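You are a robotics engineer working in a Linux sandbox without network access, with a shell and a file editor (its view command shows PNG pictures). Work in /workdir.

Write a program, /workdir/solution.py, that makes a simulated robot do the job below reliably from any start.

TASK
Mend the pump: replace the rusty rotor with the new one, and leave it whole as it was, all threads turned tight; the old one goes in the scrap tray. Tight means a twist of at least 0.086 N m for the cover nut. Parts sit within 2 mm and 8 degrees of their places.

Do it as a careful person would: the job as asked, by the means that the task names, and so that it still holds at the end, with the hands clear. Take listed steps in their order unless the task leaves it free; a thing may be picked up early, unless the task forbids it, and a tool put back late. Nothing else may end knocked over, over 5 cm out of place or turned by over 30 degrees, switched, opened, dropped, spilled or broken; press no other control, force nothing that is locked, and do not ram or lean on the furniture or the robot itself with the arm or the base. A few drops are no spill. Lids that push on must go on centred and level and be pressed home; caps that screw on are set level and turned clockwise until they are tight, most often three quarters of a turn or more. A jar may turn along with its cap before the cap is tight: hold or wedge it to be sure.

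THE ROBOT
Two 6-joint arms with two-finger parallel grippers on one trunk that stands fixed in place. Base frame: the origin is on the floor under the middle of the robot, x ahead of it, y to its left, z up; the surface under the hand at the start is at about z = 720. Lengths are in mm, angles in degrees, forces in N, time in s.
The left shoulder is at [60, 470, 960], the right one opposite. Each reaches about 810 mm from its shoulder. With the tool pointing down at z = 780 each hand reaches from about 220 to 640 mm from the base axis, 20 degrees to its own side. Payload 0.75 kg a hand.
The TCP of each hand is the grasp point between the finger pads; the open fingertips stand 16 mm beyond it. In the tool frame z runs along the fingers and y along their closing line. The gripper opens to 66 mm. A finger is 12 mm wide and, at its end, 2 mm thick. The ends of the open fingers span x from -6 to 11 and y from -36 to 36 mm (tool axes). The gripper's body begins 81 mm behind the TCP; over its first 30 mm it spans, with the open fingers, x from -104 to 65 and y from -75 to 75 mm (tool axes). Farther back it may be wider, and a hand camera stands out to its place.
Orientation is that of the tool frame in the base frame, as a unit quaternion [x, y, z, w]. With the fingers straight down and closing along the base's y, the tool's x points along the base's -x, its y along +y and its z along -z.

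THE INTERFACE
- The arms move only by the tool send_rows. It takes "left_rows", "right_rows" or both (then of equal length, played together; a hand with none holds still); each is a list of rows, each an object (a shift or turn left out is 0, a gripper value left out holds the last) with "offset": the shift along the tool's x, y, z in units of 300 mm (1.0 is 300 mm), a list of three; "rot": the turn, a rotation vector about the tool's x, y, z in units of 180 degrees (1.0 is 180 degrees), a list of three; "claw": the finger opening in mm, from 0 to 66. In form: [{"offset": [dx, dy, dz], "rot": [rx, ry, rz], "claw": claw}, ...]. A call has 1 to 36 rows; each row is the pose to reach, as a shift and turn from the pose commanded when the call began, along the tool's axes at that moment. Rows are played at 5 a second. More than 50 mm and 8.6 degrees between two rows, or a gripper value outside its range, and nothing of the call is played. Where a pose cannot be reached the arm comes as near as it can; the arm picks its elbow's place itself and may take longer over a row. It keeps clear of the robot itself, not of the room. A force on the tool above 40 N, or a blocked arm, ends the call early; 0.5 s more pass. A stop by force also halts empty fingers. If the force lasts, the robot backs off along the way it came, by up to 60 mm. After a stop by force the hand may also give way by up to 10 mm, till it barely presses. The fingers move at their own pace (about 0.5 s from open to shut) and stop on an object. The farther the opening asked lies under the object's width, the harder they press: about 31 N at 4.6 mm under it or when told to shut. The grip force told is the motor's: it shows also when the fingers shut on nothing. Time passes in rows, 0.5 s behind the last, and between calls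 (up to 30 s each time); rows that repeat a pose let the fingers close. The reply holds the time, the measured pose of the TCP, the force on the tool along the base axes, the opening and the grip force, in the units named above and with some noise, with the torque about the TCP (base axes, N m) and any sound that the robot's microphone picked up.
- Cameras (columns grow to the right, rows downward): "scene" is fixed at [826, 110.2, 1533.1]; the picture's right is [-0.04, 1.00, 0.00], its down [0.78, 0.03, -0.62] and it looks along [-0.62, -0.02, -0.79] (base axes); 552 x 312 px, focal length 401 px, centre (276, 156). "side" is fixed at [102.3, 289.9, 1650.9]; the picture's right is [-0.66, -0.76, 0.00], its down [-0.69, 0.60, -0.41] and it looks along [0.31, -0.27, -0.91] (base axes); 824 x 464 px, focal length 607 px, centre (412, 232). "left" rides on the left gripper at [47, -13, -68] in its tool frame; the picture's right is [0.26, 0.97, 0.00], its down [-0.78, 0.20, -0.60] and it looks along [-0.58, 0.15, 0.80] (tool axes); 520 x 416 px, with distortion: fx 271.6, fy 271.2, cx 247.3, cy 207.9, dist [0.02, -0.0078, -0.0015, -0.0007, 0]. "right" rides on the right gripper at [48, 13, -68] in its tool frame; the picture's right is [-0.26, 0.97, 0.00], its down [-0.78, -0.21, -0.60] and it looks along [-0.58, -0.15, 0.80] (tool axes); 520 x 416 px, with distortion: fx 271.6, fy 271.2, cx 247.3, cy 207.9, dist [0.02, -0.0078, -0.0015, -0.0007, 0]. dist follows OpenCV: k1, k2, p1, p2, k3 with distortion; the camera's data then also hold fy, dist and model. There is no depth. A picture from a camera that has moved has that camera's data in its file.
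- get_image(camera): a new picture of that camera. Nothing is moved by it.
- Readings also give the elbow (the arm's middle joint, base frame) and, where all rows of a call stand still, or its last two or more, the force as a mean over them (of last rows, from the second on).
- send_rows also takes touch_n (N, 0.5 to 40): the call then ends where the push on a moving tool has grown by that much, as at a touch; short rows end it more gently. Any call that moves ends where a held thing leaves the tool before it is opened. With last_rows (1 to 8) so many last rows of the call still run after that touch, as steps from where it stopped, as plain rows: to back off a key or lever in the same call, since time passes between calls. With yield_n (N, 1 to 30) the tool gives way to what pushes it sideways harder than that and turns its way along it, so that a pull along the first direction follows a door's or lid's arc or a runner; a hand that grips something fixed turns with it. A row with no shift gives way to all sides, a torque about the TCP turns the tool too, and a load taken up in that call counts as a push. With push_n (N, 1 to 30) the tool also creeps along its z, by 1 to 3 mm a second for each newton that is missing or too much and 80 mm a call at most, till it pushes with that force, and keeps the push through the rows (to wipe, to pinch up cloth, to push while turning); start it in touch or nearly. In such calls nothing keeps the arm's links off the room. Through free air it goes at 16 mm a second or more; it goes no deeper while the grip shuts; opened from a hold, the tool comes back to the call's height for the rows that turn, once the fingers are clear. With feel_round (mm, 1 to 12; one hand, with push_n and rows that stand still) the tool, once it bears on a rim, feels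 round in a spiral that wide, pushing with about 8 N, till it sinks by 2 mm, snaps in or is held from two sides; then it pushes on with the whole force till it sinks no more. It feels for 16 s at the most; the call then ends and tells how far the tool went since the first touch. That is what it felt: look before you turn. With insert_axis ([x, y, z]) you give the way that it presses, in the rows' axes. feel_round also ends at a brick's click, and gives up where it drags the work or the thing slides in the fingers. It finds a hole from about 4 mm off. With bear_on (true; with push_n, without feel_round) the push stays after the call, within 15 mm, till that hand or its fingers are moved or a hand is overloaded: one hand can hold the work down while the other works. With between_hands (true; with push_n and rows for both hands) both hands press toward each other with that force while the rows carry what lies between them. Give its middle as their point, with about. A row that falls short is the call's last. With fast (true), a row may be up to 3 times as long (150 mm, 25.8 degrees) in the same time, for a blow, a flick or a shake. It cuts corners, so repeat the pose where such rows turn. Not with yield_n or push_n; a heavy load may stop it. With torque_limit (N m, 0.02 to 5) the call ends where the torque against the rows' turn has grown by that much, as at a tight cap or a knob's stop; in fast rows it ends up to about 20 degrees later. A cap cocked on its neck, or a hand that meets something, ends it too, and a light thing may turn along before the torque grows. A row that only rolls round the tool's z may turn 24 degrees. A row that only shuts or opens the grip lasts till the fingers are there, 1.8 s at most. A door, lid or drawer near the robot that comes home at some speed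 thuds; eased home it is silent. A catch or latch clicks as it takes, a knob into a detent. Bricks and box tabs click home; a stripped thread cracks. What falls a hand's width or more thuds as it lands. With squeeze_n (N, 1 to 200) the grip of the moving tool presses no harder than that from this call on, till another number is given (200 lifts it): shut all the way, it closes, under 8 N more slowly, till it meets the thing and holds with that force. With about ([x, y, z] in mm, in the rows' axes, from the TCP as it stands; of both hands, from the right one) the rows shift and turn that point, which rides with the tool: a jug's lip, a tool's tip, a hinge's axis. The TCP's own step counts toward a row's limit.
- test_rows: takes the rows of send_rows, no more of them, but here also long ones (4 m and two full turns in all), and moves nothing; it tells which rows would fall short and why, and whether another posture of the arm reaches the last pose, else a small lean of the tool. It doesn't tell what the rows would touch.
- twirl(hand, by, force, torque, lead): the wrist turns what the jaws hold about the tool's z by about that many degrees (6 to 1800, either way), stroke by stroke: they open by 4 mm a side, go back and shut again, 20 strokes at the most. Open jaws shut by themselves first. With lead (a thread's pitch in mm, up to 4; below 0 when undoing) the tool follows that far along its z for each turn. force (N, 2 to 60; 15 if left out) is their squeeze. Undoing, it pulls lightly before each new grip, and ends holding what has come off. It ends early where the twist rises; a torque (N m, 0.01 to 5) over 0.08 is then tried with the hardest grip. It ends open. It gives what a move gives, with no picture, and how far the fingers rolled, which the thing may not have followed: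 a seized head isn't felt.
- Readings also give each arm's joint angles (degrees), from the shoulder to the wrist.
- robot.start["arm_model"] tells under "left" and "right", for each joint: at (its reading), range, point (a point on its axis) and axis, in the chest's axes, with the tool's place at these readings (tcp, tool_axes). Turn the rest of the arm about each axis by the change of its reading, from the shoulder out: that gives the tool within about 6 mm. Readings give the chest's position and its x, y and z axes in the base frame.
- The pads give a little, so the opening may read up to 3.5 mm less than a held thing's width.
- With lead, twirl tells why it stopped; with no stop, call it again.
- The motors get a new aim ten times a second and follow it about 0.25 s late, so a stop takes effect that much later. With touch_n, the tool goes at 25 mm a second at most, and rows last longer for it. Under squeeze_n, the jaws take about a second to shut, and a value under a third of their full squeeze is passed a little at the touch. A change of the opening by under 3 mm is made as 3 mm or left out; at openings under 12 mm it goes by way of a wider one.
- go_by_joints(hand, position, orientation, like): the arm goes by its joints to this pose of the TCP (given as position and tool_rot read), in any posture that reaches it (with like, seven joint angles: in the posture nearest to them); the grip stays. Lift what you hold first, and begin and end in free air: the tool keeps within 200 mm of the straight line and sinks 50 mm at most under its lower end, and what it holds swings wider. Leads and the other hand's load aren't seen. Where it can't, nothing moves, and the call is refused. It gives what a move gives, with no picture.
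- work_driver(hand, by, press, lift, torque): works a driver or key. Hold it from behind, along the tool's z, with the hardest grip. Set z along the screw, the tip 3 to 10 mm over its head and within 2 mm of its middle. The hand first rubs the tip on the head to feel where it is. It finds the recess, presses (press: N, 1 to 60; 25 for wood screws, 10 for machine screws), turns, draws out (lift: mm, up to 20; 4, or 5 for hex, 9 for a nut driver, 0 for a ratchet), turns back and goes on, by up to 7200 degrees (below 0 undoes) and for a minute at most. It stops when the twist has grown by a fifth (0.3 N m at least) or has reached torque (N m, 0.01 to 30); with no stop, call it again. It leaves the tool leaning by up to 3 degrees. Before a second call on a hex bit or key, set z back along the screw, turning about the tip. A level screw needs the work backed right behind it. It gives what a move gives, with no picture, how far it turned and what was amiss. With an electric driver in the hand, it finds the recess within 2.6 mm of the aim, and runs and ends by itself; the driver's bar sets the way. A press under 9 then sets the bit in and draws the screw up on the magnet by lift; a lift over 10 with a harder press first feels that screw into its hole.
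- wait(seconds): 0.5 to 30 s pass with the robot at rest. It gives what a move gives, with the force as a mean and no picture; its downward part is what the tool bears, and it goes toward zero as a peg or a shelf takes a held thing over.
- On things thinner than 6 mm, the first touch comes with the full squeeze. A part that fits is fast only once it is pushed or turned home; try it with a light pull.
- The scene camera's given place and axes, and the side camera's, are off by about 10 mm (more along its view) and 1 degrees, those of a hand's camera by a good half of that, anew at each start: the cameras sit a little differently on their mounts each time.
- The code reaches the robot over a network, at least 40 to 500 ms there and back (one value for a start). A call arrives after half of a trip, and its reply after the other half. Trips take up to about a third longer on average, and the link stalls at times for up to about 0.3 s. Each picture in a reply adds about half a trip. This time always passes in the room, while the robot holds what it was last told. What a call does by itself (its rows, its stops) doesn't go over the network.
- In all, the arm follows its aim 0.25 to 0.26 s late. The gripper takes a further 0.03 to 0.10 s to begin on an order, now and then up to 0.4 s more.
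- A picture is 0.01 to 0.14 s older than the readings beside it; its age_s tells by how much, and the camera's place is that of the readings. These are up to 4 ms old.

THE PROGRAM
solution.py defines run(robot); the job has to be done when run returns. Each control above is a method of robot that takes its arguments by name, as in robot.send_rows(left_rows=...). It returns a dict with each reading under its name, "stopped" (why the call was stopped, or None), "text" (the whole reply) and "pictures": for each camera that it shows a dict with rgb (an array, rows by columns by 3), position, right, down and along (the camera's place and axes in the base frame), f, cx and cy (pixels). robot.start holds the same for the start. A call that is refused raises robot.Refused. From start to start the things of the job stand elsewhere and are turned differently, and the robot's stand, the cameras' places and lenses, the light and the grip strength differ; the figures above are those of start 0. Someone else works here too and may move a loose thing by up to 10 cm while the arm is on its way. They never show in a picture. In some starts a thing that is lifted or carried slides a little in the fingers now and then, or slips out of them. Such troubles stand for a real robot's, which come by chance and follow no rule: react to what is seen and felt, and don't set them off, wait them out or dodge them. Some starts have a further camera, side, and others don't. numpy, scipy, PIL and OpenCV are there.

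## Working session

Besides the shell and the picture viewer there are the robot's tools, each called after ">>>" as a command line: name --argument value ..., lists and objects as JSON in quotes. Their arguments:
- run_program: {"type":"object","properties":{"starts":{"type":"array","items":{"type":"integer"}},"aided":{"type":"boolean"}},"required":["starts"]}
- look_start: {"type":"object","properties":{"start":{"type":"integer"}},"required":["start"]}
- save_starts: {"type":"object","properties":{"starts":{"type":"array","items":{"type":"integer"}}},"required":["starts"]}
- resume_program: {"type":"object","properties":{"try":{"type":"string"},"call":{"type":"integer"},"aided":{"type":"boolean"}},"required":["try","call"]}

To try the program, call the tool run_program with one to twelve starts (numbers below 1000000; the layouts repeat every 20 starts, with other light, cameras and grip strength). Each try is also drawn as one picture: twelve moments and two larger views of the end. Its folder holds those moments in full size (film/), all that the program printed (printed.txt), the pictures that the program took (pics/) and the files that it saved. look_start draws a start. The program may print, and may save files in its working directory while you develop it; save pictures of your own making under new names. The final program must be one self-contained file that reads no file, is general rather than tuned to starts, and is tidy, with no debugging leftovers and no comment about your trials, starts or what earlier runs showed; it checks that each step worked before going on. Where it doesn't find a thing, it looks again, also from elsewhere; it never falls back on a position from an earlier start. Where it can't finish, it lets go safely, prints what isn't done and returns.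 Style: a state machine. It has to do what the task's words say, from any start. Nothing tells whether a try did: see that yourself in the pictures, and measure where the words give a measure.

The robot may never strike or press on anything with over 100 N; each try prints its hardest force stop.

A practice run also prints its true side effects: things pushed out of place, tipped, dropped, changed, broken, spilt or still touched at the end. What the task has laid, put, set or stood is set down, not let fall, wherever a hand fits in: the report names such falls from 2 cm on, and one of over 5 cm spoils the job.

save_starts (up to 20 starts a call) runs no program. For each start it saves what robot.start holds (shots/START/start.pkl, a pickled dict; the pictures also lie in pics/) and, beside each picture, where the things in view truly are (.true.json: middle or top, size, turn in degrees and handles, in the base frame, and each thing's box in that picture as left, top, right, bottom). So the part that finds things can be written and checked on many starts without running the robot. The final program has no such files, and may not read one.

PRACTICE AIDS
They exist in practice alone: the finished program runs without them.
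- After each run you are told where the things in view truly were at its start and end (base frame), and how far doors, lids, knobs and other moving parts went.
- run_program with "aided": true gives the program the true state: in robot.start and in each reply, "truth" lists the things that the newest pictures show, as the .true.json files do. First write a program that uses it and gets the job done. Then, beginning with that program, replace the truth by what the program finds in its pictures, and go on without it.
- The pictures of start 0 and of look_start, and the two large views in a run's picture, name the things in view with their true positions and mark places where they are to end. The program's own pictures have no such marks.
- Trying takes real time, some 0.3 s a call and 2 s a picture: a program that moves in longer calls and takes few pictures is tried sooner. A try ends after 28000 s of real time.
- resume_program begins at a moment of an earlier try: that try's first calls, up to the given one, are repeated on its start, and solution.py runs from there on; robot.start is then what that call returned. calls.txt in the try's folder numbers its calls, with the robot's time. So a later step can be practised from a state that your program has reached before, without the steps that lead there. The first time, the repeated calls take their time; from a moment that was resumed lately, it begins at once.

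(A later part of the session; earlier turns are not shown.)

```bash
cd /workdir && cat src/c_arm.py
```

```text
# ---------------------------------------------------------------- an arm with its hand camera

UPPER_ARM = np.array([59.55, 0.0, 300.0])
FOREARM = 300.0
HAND = 199.7
JOINT_LOW = np.array([-170, -100, 22, -170, -100, -172])
JOINT_HIGH = np.array([170, 69, 175, 170, 124, 172])
BEARING = np.array([0, 1, 0.5, 0, 0, 0])


class Arm:
    """Moves one hand in the bench frame, though its joints are soft, sticky and misread.

    The calibration holds six joint offsets, a shift of the arm's foot, and the shift and turn of
    the camera on its mount. Every sight of the pump or the fingers refines it.
    """

    def __init__(self, robot, name):
        self.robot, self.name = robot, name
        self.sign = -1 if name == "left" else 1
        start = robot.start
        self.shoulder = np.add(start["arm_model"][name]["point"][1], np.round(start["chest position"]))
        self._read(start)
        self.command, self.command_known = self._forward(self.joints), False
        self.mount = inverse(self.command) @ View(start["pictures"][name]).camera
        self.held, self.grip = None, None
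        self.set_bench(pose())

    def set_bench(self, bench):
        """Work in this frame from now on, with a fresh calibration."""
        self.base = inverse(bench)
        self.calibration = np.zeros(15)
        self.doubt = spread([4, 0.7, 1, 3, 3, 4], [30, 30, 10], [8] * 3, [0.7] * 3)

    # Kinematics and readings

    def _forward(self, joints):
        axes = turn_z(self.sign * joints[0]) @ turn_y(joints[1])
        place = self.shoulder + axes @ UPPER_ARM
        axes = axes @ turn_y(joints[2])
        place = place + axes[:, 2] * FOREARM
        axes = axes @ turn_z(self.sign * joints[3]) @ turn_y(joints[4]) @ turn_z(self.sign * joints[5])
        return pose(place + axes[:, 2] * HAND, axes)

    def _backward(self, tool):
        """The joint angles for a pose, or for each of a stack of poses."""
        x, y, z = (tool[..., :3, 3] - HAND * tool[..., :3, 2] - self.shoulder).T
        upper, crank = norm(UPPER_ARM), np.arctan2(UPPER_ARM[0], UPPER_ARM[2])
        bend = np.arccos(np.clip((x * x + y * y + z * z - upper ** 2 - FOREARM ** 2) / (2 * upper * FOREARM), -1, 1))
        lean = np.arctan2(np.hypot(x, y), z) - np.arctan2(FOREARM * np.sin(bend), upper + FOREARM * np.cos(bend))
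        swing = np.arctan2(y, x)
        forearm = Rotation.from_euler("ZY", np.array([swing, lean + bend]).T)
        rest = (forearm.inv().as_matrix() @ tool[..., :3, :3]).T
        return np.degrees([self.sign * swing, lean - crank, bend + crank,
                           self.sign * np.arctan2(rest[2, 1], rest[2, 0]), np.arccos(np.clip(rest[2, 2], -1, 1)),
                           self.sign * np.arctan2(rest[1, 2], -rest[0, 2])]).T

    def _slopes(self, joints):
        here = self._forward(joints)
        return np.array([difference(self._forward(joints + step), here) for step in np.eye(6) * 1e-3]).T * 1e3

    def _read(self, reply):
        """Take in a reply; the tool's pose sharpens the coarsely rounded joint angles."""
        self.reply = {key: value for key, value in reply.items() if key != "pictures"}
        joints = np.delete(reply[self.name + "_joint angles"], 2)
        tool = pose(reply[self.name + "_position"], Rotation.from_quat(reply[self.name + "_tool_rot"]).as_matrix())
        slopes = self._slopes(joints)
        error = difference(tool, self._forward(joints))
        self.joints = joints + np.linalg.solve(slopes.T @ slopes + 4 * np.eye(6), slopes.T @ error)
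        self.opening = reply[self.name + "_width"]
        self.pull, self.twist = -reply[self.name + "_contact_force"][2], reply[self.name + "_torque"][2]

    def _tool(self, calibration, joints):
        return pose(calibration[6:9]) @ self.base @ self._forward(joints + calibration[:6])

    def _lens(self, calibration):
        return nudged(self.mount, calibration[9:])

    @property
    def tool(self):
        """Where the tool truly is."""
        return self._tool(self.calibration, self.joints)

    def joints_for(self, goal):
        return wrap(self._backward(inverse(pose(self.calibration[6:9]) @ self.base) @ goal) - self.calibration[:6])

    def reaches(self, goal, spare=0.0):
        joints = self.joints_for(goal)
        return np.all((joints > JOINT_LOW + spare) & (joints < JOINT_HIGH - spare * (np.arange(6) == 5)), axis=-1)

    def within_reach(self, goal):
        """The pose drawn toward the shoulder, stood more upright and rolled off the wrist's stop, as far as needed."""
        inward = unit((apply(self.base, self.shoulder) - goal[:3, 3]) * [1, 1, 0])
        for _ in range(100):
            joints = self.joints_for(goal)
            if joints[2] < JOINT_LOW[2] + 8:
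                goal = pose(5 * inward) @ goal
            elif joints[4] > JOINT_HIGH[4] - 4:
                goal = nudged(goal, np.r_[0, 0, 0, 2 * unit(np.cross(UP, goal[:3, 2]))])
        excess = self.joints_for(goal)[5] - np.clip(self.joints_for(goal)[5], JOINT_LOW[5] + 1, JOINT_HIGH[5] - 1)
        return turned(goal, -self.sign * excess)

    def roll_left(self, way, tool=None):
        """How far the wrist can roll on, counter-clockwise for way 1 and clockwise for -1."""
        return JOINT_HIGH[5] + way * self.sign * (self.joints if tool is None else self.joints_for(tool))[5]

    def upright(self, place, yaw=0.0):
        """The tool pointing down at a place, turned by yaw from the robot's forward direction."""
        return pose(place, turn_z(yaw + yaw_of(self.base)) @ DOWN)

    # Motion

    def _friction(self, joints):
        """How far each joint sags from its command, and half the band in which it sticks."""
        tool = self._forward(joints)
        sag = 0.00285 * norm((tool[:3, 3] - self.shoulder)[:2])
        return np.array([0, sag, 0.42, 0, 0, 0]), np.array([0.1, 0.42 + sag / 2, 0.33, 0.1, 0.1, 0.15])

    def _play(self, changes, opening=None, **options):
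        """Shift and turn the command in its own axes, row by row; tells whether all rows ran."""
        rows = [{"offset": (row[:3] / 300).tolist(), "rot": (row[3:] / 180).tolist()} for row in changes]
        if opening is not None:
            rows[0]["claw"] = float(np.clip(opening, 0, 66))
        self._read(self.robot.send_rows(**{self.name + "_rows": rows}, **options))
        self.command = self.command @ nudged(pose(), changes[-1])
        ran = not self.reply["stopped"] and "out of reach" not in self.reply["text"]
        if not ran:
            self.command = self._forward(self.joints - 0.75 * self._friction(self.joints)[0])
            self.command_known = False
        if self.held and not -3.5 < self.opening - self.held.hold.width < 6:
            part = self.release()
            part.lost, part.dropped, part.seated = True, True, False
            raise Trouble(f"the {part.name} slipped out of the fingers")
        return ran

    def _send(self, path, **options):
        """Command the poses of these joint angles in turn; the first is neared in steps if it is far."""
        def change_to(joints):
            return difference(inverse(self.command) @ self._forward(joints), pose())

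        first = change_to(path[0])
        steps = int(max(norm(first[:3]) / 49, norm(first[3:]) / 8.5)) + 1
        near = steps == 1 or self._play(np.outer(np.arange(1, steps) / steps, first))
        return near and self._play([change_to(joints) for joints in path], **options)

    def _aim(self, joints, course):
        """The command under which the arm, moving on this course, has these joint angles."""
        sag, band = self._friction(joints)
        return joints - sag + band * np.clip(course / 0.15, -1, 1)

    def roll(self, angle, pace=20.0, **options):
        """Turn the wrist alone, counter-clockwise as seen from behind the hand."""
        angles = np.r_[np.linspace(0, angle, int(abs(angle) / pace) + 2)[1:], angle]
        return self._play(np.outer(angles, [0, 0, 0, 0, 0, -1]), **options)

    def anchor(self):
        """In free air, replace a command that a stop has left unknown by a known one."""
        if self.command_known:
            return
        joints = self._aim(self.joints, 0)
        command = self._forward(joints)
        with suppress(self.robot.Refused):
            self._read(self.robot.go_by_joints(
                hand=self.name, position=command[:3, 3].tolist(), like=np.insert(joints, 2, 0).tolist(),
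                orientation=Rotation.from_matrix(command[:3, :3]).as_quat().tolist()))
            self.command, self.command_known = command, not self.reply["stopped"]

    def move(self, goal, pace=20.0, opening=None):
        """Go straight to a pose, to within a few millimetres, by pace mm a row."""
        if not self.reaches(goal):
            raise Trouble(f"the {self.name} hand can't reach that far")
        twist = self.sign * (self.joints[5] - self.joints_for(goal)[5])
        going = abs(twist) < 100 or self.roll(twist - 40 * np.sign(twist))
        start = self.tool
        change = difference(goal, start)
        count = int(max(norm(change[:3]) / pace, norm(change[3:]) / 6)) + 1
        path = np.array([self.joints_for(nudged(start, change * share)) for share in np.linspace(0, 1, count + 1)])
        aims = [self._aim(joints, course * count) for joints, course in zip(path[1:], np.diff(path, axis=0))]
        for first in range(0, count, 35):
            piece = aims[first:first + 35]
            going = going and self._send(piece + piece[-1:], opening=opening)
        if not going:
            raise Trouble(f"the {self.name} hand was stopped on its way")

    def correct(self, goal, press=0.0):
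        """One feedback step toward a near pose, stepping over each joint's sticking band.

        With press, shoulder and elbow don't steer but bear down by that many degrees more.
        """
        weights = np.array([3, 3, 0 if press else 3, 1.5, 1.5, 4])
        slopes = self._slopes(self.joints) * weights[:, None] * (BEARING * press == 0)
        error = difference(self._forward(self.joints_for(goal)), self._forward(self.joints))
        step = np.linalg.solve(slopes.T @ slopes + 2 * np.eye(6), slopes.T @ (error * weights))
        sag, band = self._friction(self.joints)
        command = self._backward(self.command)
        slack = np.maximum(band - np.sign(step) * (command + sag - self.joints), 0)
        command += slack * np.clip(step / [0.04, 0.15, 0.15, 0.15, 0.1, 0.2], -1, 1) ** 3 + press * BEARING
        shares = np.r_[np.linspace(0, 1, int(abs(error[2]) / 2) + 2)[1:], 1]
        if not self._send(command + 0.85 * np.outer(shares, step)):
            raise Trouble(f"the {self.name} hand was stopped")

    def settle(self, goal, across=0.5, height=1.5, tries=10):
        """Correct until the tool rests at the goal, or on something; tells whether it is at the goal."""
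        for attempt in range(tries):
            error, leeway = difference(goal, self.tool), 1 + max(attempt - 3, 0) / 6
            if max(norm(error[:2]) / across, abs(error[2]) / height, norm(error[3:]) / 1.2) < leeway:
                return True
            if self.pressing() > 1:
                break
            self.correct(goal)
        return False

    def lift(self, height, pull, step=7.0):
        """Creep straight up, pulling with at most so many newtons; tells whether the hand got there."""
        start = self.tool
        for _ in range(int(2 * height / step) + 8):
            risen = self.tool[2, 3] - start[2, 3]
            if risen > height or self.pull > pull:
                break
            self.correct(raised(start, risen + step))
        return risen > height

    def lower(self, goal, step=3.0, across=0.7):
        """Creep straight down to the goal; tells whether something bore the hand before that."""
        stuck = 0
        for _ in range(50):
            error = difference(goal, self.tool)
            if error[2] > -0.7 or stuck >= 3:
                break
            drop = min(step if norm(error[:2]) < across else 1.5, -error[2])
            self.correct(raised(goal, -error[2] - drop), 0.25 * bool(stuck))
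            sunk = goal[2, 3] - self.tool[2, 3] - error[2]
            if sunk < 1.3 and self.pull < -9:
                stuck += 2
            else:
                stuck = stuck + 1 if sunk < 0.4 and (stuck or self.pressing() > 0) else 0
        return stuck >= 3

    def wiggle(self, radius, twist):
        """Circle once with the fingertips, twisting to and fro, under the push that the hand has."""
        command, phases = self._backward(self.command), np.arange(12) * np.pi / 6
        slopes = np.linalg.pinv(self._slopes(self.joints) * (BEARING == 0))
        changes = np.zeros((14, 6))
        changes[:12, :2], changes[:12, 5] = circle(radius, corners=12), twist * np.sin(2 * phases)
        self._send(command + changes @ slopes.T)

    def pressing(self):
        """By how many degrees the shoulder's command bears down beyond its sticking band."""
        return self._backward(self.command)[1] - self._aim(self.joints, 1)[1]

    def relax(self, push=0.0):
        """Centre each joint in its sticking band; a push of 1 or -1 just about sinks or lifts the hand."""
        self._send([self._aim(self.joints, 0) + push * self._friction(self.joints)[1] * (BEARING > 0)])

    def jaws(self, opening):
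        """Set the fingers; a stop halts them, so the order is then given once more."""
        if not any(self._play(np.zeros((3, 6)), opening) for _ in range(2)):
            raise Trouble(f"the {self.name} fingers were stopped")

    def release(self):
        """Count the held part as left where it is now, and give it."""
        part, self.held = self.held, None
        part.pose = self.tool @ self.grip
        return part

    # Sight

    def _camera(self, view, calibration):
        return self._tool(calibration, view.joints) @ self._lens(calibration)

    def look(self):
        view = View(self.robot.get_image(camera=self.name)["pictures"][self.name])
        view.joints = self.joints
        view.camera = self._camera(view, self.calibration)
        view.maps["free"] = view.beside(finger_bulk(self.opening), 2, self._lens(self.calibration))
        return view

    def sight_fingers(self):
        """Find the camera's place on the hand from the fingers at three openings."""
        shots = []
        for opening in (20, 42, 66):
            self.jaws(opening)
            view = View(self.robot.get_image(camera=self.name)["pictures"][self.name])
            shots.append((view, fingers(self.opening, colour="dark"), self._lens))
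        shifts = grid(np.arange(-18, 19, 1.5), np.arange(-18, 19, 1.5), np.arange(-28, 29, 4)) @ self.mount[:3, :3].T
        contrast = 0
        for view, solids, _ in shots:
            dark = cv2.GaussianBlur((view.maps["value"] < 90).astype(np.float32), (0, 0), 2)
            for _, points, outward, _ in visible_edges(view, solids, self.mount):
                for side in (-1, 1):
                    probes = (points + 2 * side * outward)[::4] - shifts[:, None]
                    contrast = contrast - side * view.sample(dark, view.project(probes, self.mount)).sum(1)
        guess = np.r_[self.calibration[:9], shifts[np.argmax(contrast)], 0, 0, 0]
        fit = Fit(shots, self.calibration, self.doubt, (10, 6, 3, 2), guess)
        if fit.score > 0.6:
            self.calibration, self.doubt = fit.values, fit.covariance
        return fit.score > 0.6

    def sight_pump(self, view, solids, search=0):
        """Refine the calibration on the pump, sought up to search mm from where it should be."""
        shots = [(view, solids, functools.partial(self._camera, view))]
        doubt = self.doubt + spread([0, 0.02, 0.03, 0.08, 0.08, 0.1], [0.25] * 3, [0] * 6)
        fits = [Fit(shots, self.calibration, doubt, (8, 4, 2, 2))]
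        steps = np.arange(-search, search + 1, 2.5)
        shifts = grid(steps, steps, [0])
        for roll in np.arange(-search, search + 1, 30) / 5 if search else ():
            guess = self.calibration + roll * np.eye(15)[5]
            view.camera = self._camera(view, guess)
            guess[6:9] -= shifts[pump_likeness(view, shifted_poses(shifts)).argmax()]
            fits.append(Fit(shots, self.calibration, doubt, (16, 12, 8, 8, 5, 3, 2, 2), guess))
        fit = max(fits, key=lambda fit: fit.hits * fit.score)
        found = fit.score > 0.5 and fit.hits > 50
        if found:
            self.calibration, self.doubt = fit.values, fit.covariance
        view.camera = self._camera(view, self.calibration)
        return found

    def recalibrate(self, views, solids, calibration, doubt):
        """Begin anew from an earlier calibration, and fit it to all views at once; tells whether they agree."""
        shots = [(view, solids, functools.partial(self._camera, view)) for view in views]
        fit = Fit(shots, calibration, doubt, (8, 5, 3, 2, 2), self.calibration)
        self.calibration, self.doubt = fit.values, fit.covariance
        for view in views:
            view.camera = self._camera(view, self.calibration)
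        return fit.score > 0.65
```

```bash
cd /workdir && cat src/a_geom.py src/d_plan.py; cat off.py t67.py
```

```text
"""Replace the rusty rotor of the oil pump with the new one.

Lengths are in mm and angles in degrees. Unless said otherwise, places are given in the bench
frame: its origin is on the table under the pump's shaft, y runs through the two studs, z is up.
A pose is a 4 x 4 matrix.
"""
import copy
import functools
from collections import Counter
from contextlib import suppress

import cv2
import numpy as np
from scipy.spatial.transform import Rotation

# ---------------------------------------------------------------- geometry

UP = np.array([0.0, 0.0, 1.0])
DOWN = np.diag([-1.0, 1.0, -1.0])


class Trouble(Exception):
    """A step didn't work."""


def unit(v):
    return v / np.maximum(np.linalg.norm(v, axis=-1, keepdims=True), 1e-9)


def norm(v):
    return float(np.linalg.norm(v))


def turn(vector):
    """The rotation matrix of a rotation vector."""
    return cv2.Rodrigues(np.radians(np.array(vector, float)))[0]


def turn_vector(matrix):
    return Rotation.from_matrix(matrix).as_rotvec(degrees=True)


def turn_y(angle):
    return turn([0, angle, 0])


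def turn_z(angle):
    return turn([0, 0, angle])


def wrap(angle, period=360.0):
    return (angle + period / 2) % period - period / 2


def pose(place=(0, 0, 0), rotation=np.eye(3)):
    result = np.eye(4)
    result[:3, :3], result[:3, 3] = rotation, place
    return result


def inverse(a):
    return pose(-a[:3, :3].T @ a[:3, 3], a[:3, :3].T)


def apply(a, points):
    return np.asarray(points, float) @ a[:3, :3].T + a[:3, 3]


def apply_each(poses, points):
    return points @ poses[:, :3, :3].transpose(0, 2, 1) + poses[:, None, :3, 3]


def nudged(a, change):
    """The pose shifted by change[:3] and turned about its own origin by change[3:]."""
    return pose(a[:3, 3] + change[:3], turn(change[3:6]) @ a[:3, :3])


def difference(a, b):
    """The change that nudges b into a."""
    return np.r_[a[:3, 3] - b[:3, 3], turn_vector(a[:3, :3] @ b[:3, :3].T)]


def raised(a, height):
    return pose([0, 0, height]) @ a


def turned(a, angle):
    """The pose turned about its own z."""
    return a @ pose(rotation=turn_z(angle))


def heading(v):
    return float(np.degrees(np.arctan2(v[1], v[0])))


def yaw_of(a):
    return heading(a[:3, 0])


def tilt_of(a):
    return float(np.degrees(np.arccos(np.clip(a[2, 2], -1, 1))))


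def circle(radius, centre=(0, 0), corners=32):
    angles = np.arange(corners) * 2 * np.pi / corners
    return np.c_[np.cos(angles), np.sin(angles)] * radius + centre


def rectangle(half_x, half_y, centre=(0, 0)):
    return np.array([(-1, -1), (1, -1), (1, 1), (-1, 1)]) * [float(half_x), half_y] + centre


def hull(points):
    return points[cv2.convexHull(points.astype(np.float32), returnPoints=False)[:, 0]]


def grid(xs, ys, zs):
    return np.stack(np.meshgrid(xs, ys, zs, indexing="ij"), -1).reshape(-1, 3).astype(float)


# ---------------------------------------------------------------- the things and the room on the bench

CELL = 3.0
TABLE = grid(np.arange(-300, 330, CELL), np.arange(-420, 420, CELL), [0]).reshape(-1, int(840 / CELL), 3)
ROBOT_BODY = Solid(rectangle(127, 560), 0, 125, step=500)  # from under the middle between the shoulders


class Thing:
    """A loose thing: its shape, the poses in which it rests on a level surface, and where it is.

    It looks the same after a turn by period. Each fall is a tilt and a roll in which it may lie.
    It counts as found where at least least_score of its outline shows.
    """
    least_score, shiny = 0.5, False

    def __init__(self, name, solids, period, falls=(), bulk=None):
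        self.name, self.solids, self.bulk, self.period = name, solids, bulk or solids, period
        self.pose, self.seat = pose(), None
        self.lost, self.hidden, self.seated = True, False, False
        self.corners = np.vstack([solid.corners for solid in solids])
        self.centre = (self.corners.min(0) + self.corners.max(0)) / 2
        self.radius = np.linalg.norm(self.corners - self.centre, axis=1).max()
        self.rests = [pose()] + [self.lying(tilt, roll) for tilt, roll in falls]

    def lying(self, tilt, roll):
        rotation = turn_y(tilt) @ turn_z(roll)
        return pose(-np.r_[rotation[:2] @ self.centre, (self.corners @ rotation[2]).min()], rotation)

    def headings(self, rest):
        """A rest turned all round, finely enough for a search."""
        radius = np.linalg.norm(apply(rest, self.corners)[:, :2], axis=1).max()
        period = self.period if abs(rest[2, 2]) > 0.99 else 360
        count = int(np.ceil(period / max(300 / radius, 10)))
        return [pose(rotation=turn_z(period * k / count)) @ rest for k in range(count)]

    def all_turns(self):
        """The thing turned coarsely in all ways about its middle."""
        return [pose(rotation=turn_z(way) @ turn_y(tilt) @ turn_z(roll)) @ pose(-self.centre)
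                for tilt in range(0, 181, 30) for way in np.arange(0, 359, 30 / max(np.sin(np.radians(tilt)), 0.01))
                for roll in range(0, self.period, 30)]

    def middle(self):
        return apply(self.pose, self.centre)

    def on_pump(self):
        x, y, z = apply(self.pose, self.corners).T
        return bool(np.any((np.abs(x) < 42) & (np.abs(y) < 64) & (z > 45)))


class Hold:
    """A way to hold a part, with the grasps that turn and tilt the tool about a point on it.

    The point comes to lie at pad, given as the tool's x and z. The fingers come down opened by spare
    more than the width that they read on the part. Tilted, they keep higher up as rise tells, to
    clear the face below. Only grasps tilted by no more than lean serve in and out of the part's seat.
    """

    def __init__(self, point, pad, width, yaws, tilts, *, spare=14, rise=5, lean=0):
        self.point, self.width, self.opening = np.array(point, float), width, width + spare
        angles = grid(tilts, yaws, [0])[:, :2]
        self.straight = np.abs(angles[:, 0]) <= lean
        self.grasps = np.array([
            pose(self.point + rise * (np.abs(turn_y(tilt)[2]).sum() - 1) * UP, turn_z(yaw) @ turn_y(tilt) @ DOWN)
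            @ pose([-pad[0], 0, -pad[1]]) for tilt, yaw in angles])


POKES = Hold((0, 0, 8), (2.8, 10.6), 0, range(0, 360, 15), range(-45, 46, 15)).grasps


class Part(Thing):
    """A part of the pump with its seat there, its holds from the best on, and those to turn it over by."""
    takes_fingers = False  # whether its bore is wide enough for the shut fingers

    def __init__(self, name, solids, period, falls, seat, holds, rim_holds=()):
        super().__init__(name, solids, period, falls)
        self.pose, self.seat = seat, seat
        self.lost, self.seated, self.tight, self.dropped = False, True, False, False
        self.holds, self.hold, self.rim_holds = holds, holds[0], rim_holds

    def turn_from_seat(self):
        return wrap(yaw_of(inverse(self.seat) @ self.pose), self.period)

    def overturned(self):
        return bool(self.rim_holds) and tilt_of(self.pose) > 80

    def overhang(self, tool):
        """How far the part stands above the fingertips."""
        tips = np.vstack([finger.corners for finger in fingers(self.hold.width)])
        return apply(self.pose, self.corners)[:, 2].max() - apply(tool, tips)[:, 2].min()


def make_parts():
    """The two nuts, the cover, the rusty rotor and the new one."""
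    round_about, slight, steep = range(0, 360, 15), range(-40, 41, 10), range(-120, 121, 10)
    by_flats = [Hold((0, 0, 9), (0.8, 10.6), 12.2, range(0, 360, 60), slight, spare=spare) for spare in (14, 6)]
    by_flange = [Hold((0, 0, 0.8), (2.6, 12.1), 16.2, range(0, 360, 10), range(60, 301, 10), spare=8, rise=0)]
    by_boss = [Hold((0, 0, 16), (2.3, 10.6), 27.3, round_about, slight, lean=20)]
    by_bore_and_edge = [Hold(21 * turn_z(way)[:, 0], pad, 31.3, (way + 90, way + 270), [tilt], spare=8, rise=0)
                        for ways in ((0, 180), (28, 152, 208, 332))
                        for tilt, pad in ((220, (-0.2, 11.5)), (180, (2.55, 11.8)), (150, (4.6, 13))) for way in ways]
    by_shaft = [Hold((0, 0, height), (2.3, 10.6), 13.2, round_about, steep, spare=spare, lean=30)
                for height, spare in ((41, 14), (41, 6), (33, 6), (53, 6))]
    on_studs = [pose([*stud, COVER_TOP], turn_z(30)) for stud in STUDS[::-1]]
    nuts = [Part("nut", NUT, 60, [(102, 30), (93, 0), (180, 0)], seat, by_flats, by_flange) for seat in on_studs]
    cover = Part("cover", COVER, 180, [(180, 0)], pose(BODY_TOP * UP), by_boss, by_bore_and_edge)
    old = Part("rusty rotor", rotor("rust", "outline"), 90, [(101, 45)], pose(ROTOR_FOOT * UP), by_shaft)
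    new = Part("new rotor", rotor("any", "all"), 90, [(101, 45)], pose(ROTOR_FOOT * UP), by_shaft)
    new.lost, new.seated, new.shiny = True, False, True
    cover.least_score, cover.takes_fingers = 0.65, True
    return nuts, cover, old, new


@functools.lru_cache(None)
def hand_points(opening):
    """Points on the fingers, the gripper's body, its camera and the wrist, in the tool frame."""
    rings = [finger.corners for length in (8, 16, 28, 40, 55) for finger in fingers(opening, length)]
    plates = [(-22, 22, 76, -81), (-42, 65, 32, -81), (38, 72, 30, -58), (-104, -50, 24, -98)]
    plates += [(-112, -104, 24, z) for z in (-107, -116, -125, -134)]
    body = [grid(np.linspace(x0, x1, (x1 - x0) // 12 + 2), np.linspace(-y, y, y // 6 + 2), [z])
            for x0, x1, y, z in plates]
    wrist = grid([-104, -45, 0, 65], [-35, 0, 35], [-140]), grid([-45, 45], [-45, 45], [-200])
    return np.unique(np.vstack([*rings, *finger_bulk(opening)[2:], *body, *wrist]), axis=0)


def cells(points):
    """The indices of the table's cells under points."""
    index = np.round((points[..., :2] - TABLE[0, 0, :2]) / CELL).astype(int)
    return tuple(np.moveaxis(np.clip(index, 0, np.array(TABLE.shape[:2]) - 1), -1, 0))


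def depth_within(mask):
    return cv2.distanceTransform(mask.astype(np.uint8), cv2.DIST_L2, 5) * CELL


def tops_of(solids):
    """How high the solids stand on each cell of the table."""
    tops = np.zeros(TABLE.shape[:2], np.float32)
    for solid in sorted(solids, key=lambda solid: solid.corners[:, 2].max()):
        outline = cv2.convexHull(np.array(cells(solid.corners)[::-1], np.int32).T)
        cv2.fillConvexPoly(tops, outline, float(solid.corners[:, 2].max()))
    return tops


class TableMap:
    """Which cells are bare table: an even grey in the nearest views, in one stretch with the pump."""

    def __init__(self):
        self.votes = np.zeros((2, *TABLE.shape[:2]))
        self.bare = None

    def update(self, views, solids):
        self.votes *= 0.25
        for view in views:
            pixels, free = view.project(TABLE), view.beside([solid.corners for solid in solids], 3)
            weight = view.shows(pixels) * view.sample(free, pixels) / np.square(TABLE - view.camera[:3, 3]).sum(2)
            self.votes += [weight * view.sample(view.plainness(), pixels), weight]
        plain = self.votes[0] / (self.votes[1] + 1e-30)
        from_known = depth_within(tops_of(solids) == 0)
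        plain[from_known < 13] = 1
        labels = cv2.connectedComponents((depth_within(plain > 0.7) > 21).astype(np.uint8))[1]
        from_stretch = depth_within(labels != labels[cells(np.zeros(3))])
        self.bare = (np.minimum(from_stretch, from_known) < 33) & (cv2.medianBlur(np.float32(plain), 5) > 0.4)


class Room:
    """How high things stand on the table; what is neither bare nor known is taken for a steep heap."""

    def __init__(self, bare, solids):
        tops, unknown = tops_of(solids), ~bare
        self.heights = np.where(unknown & (tops == 0), np.minimum(22 + 1.2 * depth_within(unknown), 240), tops)
        self.widened = [cv2.dilate(self.heights, np.ones((size, size))) for size in (1, 5, 9)]

    def clearance(self, points, widen=0):
        return (points[..., 2] - self.widened[widen][cells(points)]).min(-1)

    def strain(self, arm, tools, opening):
        """How ill each pose suits an arm, by lean, stretch and nearness to things; infinite if it can't be."""
        able = arm.reaches(tools, 6) & arm.reaches(raised(tools, 70), 3) & (tools[:, 2, 2] < -0.3)
        joints, points = arm.joints_for(tools)[able], apply_each(tools[able], hand_points(opening))
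        under = cells(points)
        touching = np.array([(points[..., 2] - heights[under]).min(1) < 1 for heights in self.widened])
        costs = np.full(len(tools), np.inf)
        costs[able] = (np.where(touching[0], np.inf, 3 * touching[1] + touching[2]) + self.heights[under].max(1) / 150
                       + 6 * np.arccos(np.minimum(-tools[able, 2, 2], 1)) + np.maximum(52 - joints[:, 2], 0) ** 2 / 100
                       + np.maximum(25 - joints[:, 4], 0) / 3 + np.abs(joints[:, 5]) / 400)
        return costs

    def free_spots(self, part, rests, level=0.0, near=(0, 0), apart=40):
        """Poses in which a part has room on the surface at this level, each with a cost."""
        room, places = depth_within(self.heights == level), TABLE[::3, ::3].reshape(-1, 3) + level * UP
        spots = []
        for rest in (pose(rotation=turn_z(yaw)) @ rest for rest in rests for yaw in range(0, 360, 45)):
            rim = hull(apply(rest, part.corners)[:, :2])
            gaps = room[cells(places[:, None, :2] + np.r_[rim, rim[::3] / 2])].min(1)
            costs = 40 / np.clip(gaps, 10, 45) + np.linalg.norm(places[:, :2] - near, axis=1) / 100
            costs += np.where(gaps < 10, np.inf, np.maximum(places[:, 0] - 80, 0) / 40)
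            for _ in range(40):
                best = costs.argmin()
                if np.isfinite(costs[best]):
                    spots.append((pose(places[best]) @ rest, costs[best]))
                costs[np.linalg.norm(places - places[best], axis=1) < apart] = np.inf
        return spots

    def route(self, arms, part, goals, into_seat):
        """The first leg of the easiest way to bring a part to one of the goals, each a pose with a cost.

        Chooses the part's hold. Gives the arm, the grasp, where the leg ends, and whether that is
        a goal or a stop on the table.
        """
        for hold in part.rim_holds if part.overturned() else part.holds:
            part.hold = hold
            leg = self._first_leg(arms, part, goals, into_seat)
            if leg:
                return leg
        raise Trouble(f"no hand can move the {part.name} from where it is")

    def push(self, arms, part):
        """The easiest push of shut fingers that gives a part more room: the arm and its first and last pose."""
        corners = apply(part.pose, part.corners)
        foot = np.r_[part.middle()[:2], corners[:, 2].min()]
        corners = corners - foot
        gaps = depth_within(self.heights < foot[2] + 3)
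        by_bore = part.takes_fingers and abs(part.pose[2, 2]) > 0.95
        best, least = None, np.inf
        for way in np.c_[circle(1, corners=24), np.zeros(24)]:
            front = foot + 0.7 * corners[corners @ way > 0]
            blocked = any(gaps[cells(front + step * way)].min() == 0 for step in range(15, 51, 7))
            room = gaps[cells(foot + 0.7 * corners + 50 * way)].min()
            touch = (corners[:, 2].max() - 7.5) * UP if by_bore else ((corners @ way).min() - 9) * way
            tools = pose(foot + touch) @ POKES
            for arm in arms if room and not blocked else ():
                costs = np.mean([self.strain(arm, pose(step * way) @ tools, 0) for step in range(0, 61, 10)], 0)
                if costs.min() + 100 / room < least:
                    tool, least = tools[costs.argmin()], costs.min() + 100 / room
                    best = arm, tool, pose(60 * way) @ tool
        if best is None:
            raise Trouble(f"no hand can move the {part.name} from where it is")
        return best

    def _first_leg(self, arms, part, goals, into_seat):
        def strains(place):
            return np.hstack([self.strain(arm, place @ part.hold.grasps, part.hold.opening) for arm in arms])

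        ways = [(arm, grasp) for arm in arms for grasp in part.hold.grasps]
        leaning = np.where(np.tile(part.hold.straight, len(arms)), 0, np.inf)
        picks = strains(part.pose) + (leaning if part.seated else 0)
        if np.isinf(picks).all():
            return None
        costs = np.array([strains(goal) + cost + (leaning if into_seat else 0) for goal, cost in goals])
        for stops in range(3):
            if not goals:
                break
            if np.isfinite(picks + costs).any():
                goal, way = np.unravel_index(np.argmin(picks + costs), costs.shape)
                return (*ways[way], goals[goal][0], stops == 0)
            if stops == 0:
                rests = part.rests[:1 if part.rim_holds and not part.overturned() else 2]
                goals = self.free_spots(part, rests, apart=28)
                halts = np.array([strains(goal) + cost / 2 for goal, cost in goals]).reshape(-1, len(ways))
            costs = halts + (halts + costs.min(0)).min(1, keepdims=True)
        return None


"""offline access to checkpoints: from off import *; job=state(RUN,N)"""
import io,os
exec(open('solution.py').read())
class _R:
    start={}; Refused=RuntimeError
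_D.f=open('/tmp/off.log','w'); _D.robot=_Proxy(_R())
def state(run,n):
    job,_D.origin=_Up(open(f'runs/{run}/state_{n}.pkl','rb')).load()
    job.__dict__.setdefault('obstacles', [Solid(circle(62,(252,201)), 0, 235)]); fresh=make_parts(); fresh=[*fresh[1:],*fresh[0]]
    for a,b in zip(job.parts,fresh): a.__dict__.update({k:v for k,v in b.__dict__.items() if k not in("pose","lost","seated","tight")})
    job.tray.__dict__.update({k:v for k,v in Thing("scrap tray",TRAY,180,bulk=TRAY_BULK).__dict__.items() if k not in("pose","lost")}); _tu(job.table,[],job.scenery()); return job
import pickle
def _draw(s): pass
def recs(run): return {r['n']:r for r in pickle.load(open(f'runs/{run}/views.pkl','rb'))}
def load(r):
    v=View(dict(r['pic'],rgb=cv2.imdecode(r['png'],1))); v.n=r['n']; _D.views.clear()
    for k in('camera','tool','lens'):
        if k in r: setattr(v,k,r[k])
    v.maps['free']=np.unpackbits(r['free']).reshape(v.maps['free'].shape).astype(np.float32); return v
exec(open("off.py").read())
import time
def test(run,st,first,close,last=None):
    job=state(run,st); R=recs(run); c=job.cover; c.lost=True
    V=[load(R[n]) for n in first]; t=time.time(); ok=job.find(c,V); print(run,first,ok,fmt(c.pose),round(time.time()-t),flush=True)
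    if ok and close:
        V=[load(R[n]) for n in close]; ok=job.find(c,V,25); print('   close',ok,fmt(c.pose),flush=True)
R=recs('052_start175'); ns=[n for n in sorted(R) if 327<n<=421]; print(ns)
for k in range(0,len(ns)-3,8): test('052_start175',327,ns[k:k+4],None)
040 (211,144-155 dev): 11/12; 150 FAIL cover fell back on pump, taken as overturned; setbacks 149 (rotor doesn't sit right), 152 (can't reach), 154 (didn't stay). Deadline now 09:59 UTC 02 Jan
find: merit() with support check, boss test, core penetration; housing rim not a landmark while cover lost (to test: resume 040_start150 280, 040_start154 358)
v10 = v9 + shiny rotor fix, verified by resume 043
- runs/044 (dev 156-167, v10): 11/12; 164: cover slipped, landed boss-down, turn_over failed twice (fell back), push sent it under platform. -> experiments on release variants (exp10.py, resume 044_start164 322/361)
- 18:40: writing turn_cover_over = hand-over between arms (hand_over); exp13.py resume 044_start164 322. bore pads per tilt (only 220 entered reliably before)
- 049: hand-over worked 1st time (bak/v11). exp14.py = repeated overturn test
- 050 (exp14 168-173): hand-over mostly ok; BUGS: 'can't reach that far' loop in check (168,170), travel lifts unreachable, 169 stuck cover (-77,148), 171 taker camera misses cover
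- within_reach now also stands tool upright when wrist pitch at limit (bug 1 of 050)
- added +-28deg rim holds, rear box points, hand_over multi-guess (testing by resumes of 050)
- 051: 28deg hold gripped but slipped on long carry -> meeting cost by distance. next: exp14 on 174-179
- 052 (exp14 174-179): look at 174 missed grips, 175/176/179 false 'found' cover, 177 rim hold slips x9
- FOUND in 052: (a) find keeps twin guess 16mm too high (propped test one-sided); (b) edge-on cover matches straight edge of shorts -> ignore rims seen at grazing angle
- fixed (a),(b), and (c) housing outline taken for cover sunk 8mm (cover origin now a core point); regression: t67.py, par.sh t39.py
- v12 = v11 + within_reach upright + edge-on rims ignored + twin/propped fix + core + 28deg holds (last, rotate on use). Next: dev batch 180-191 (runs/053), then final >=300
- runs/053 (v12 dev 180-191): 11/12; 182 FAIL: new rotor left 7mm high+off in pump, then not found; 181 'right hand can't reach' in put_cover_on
```

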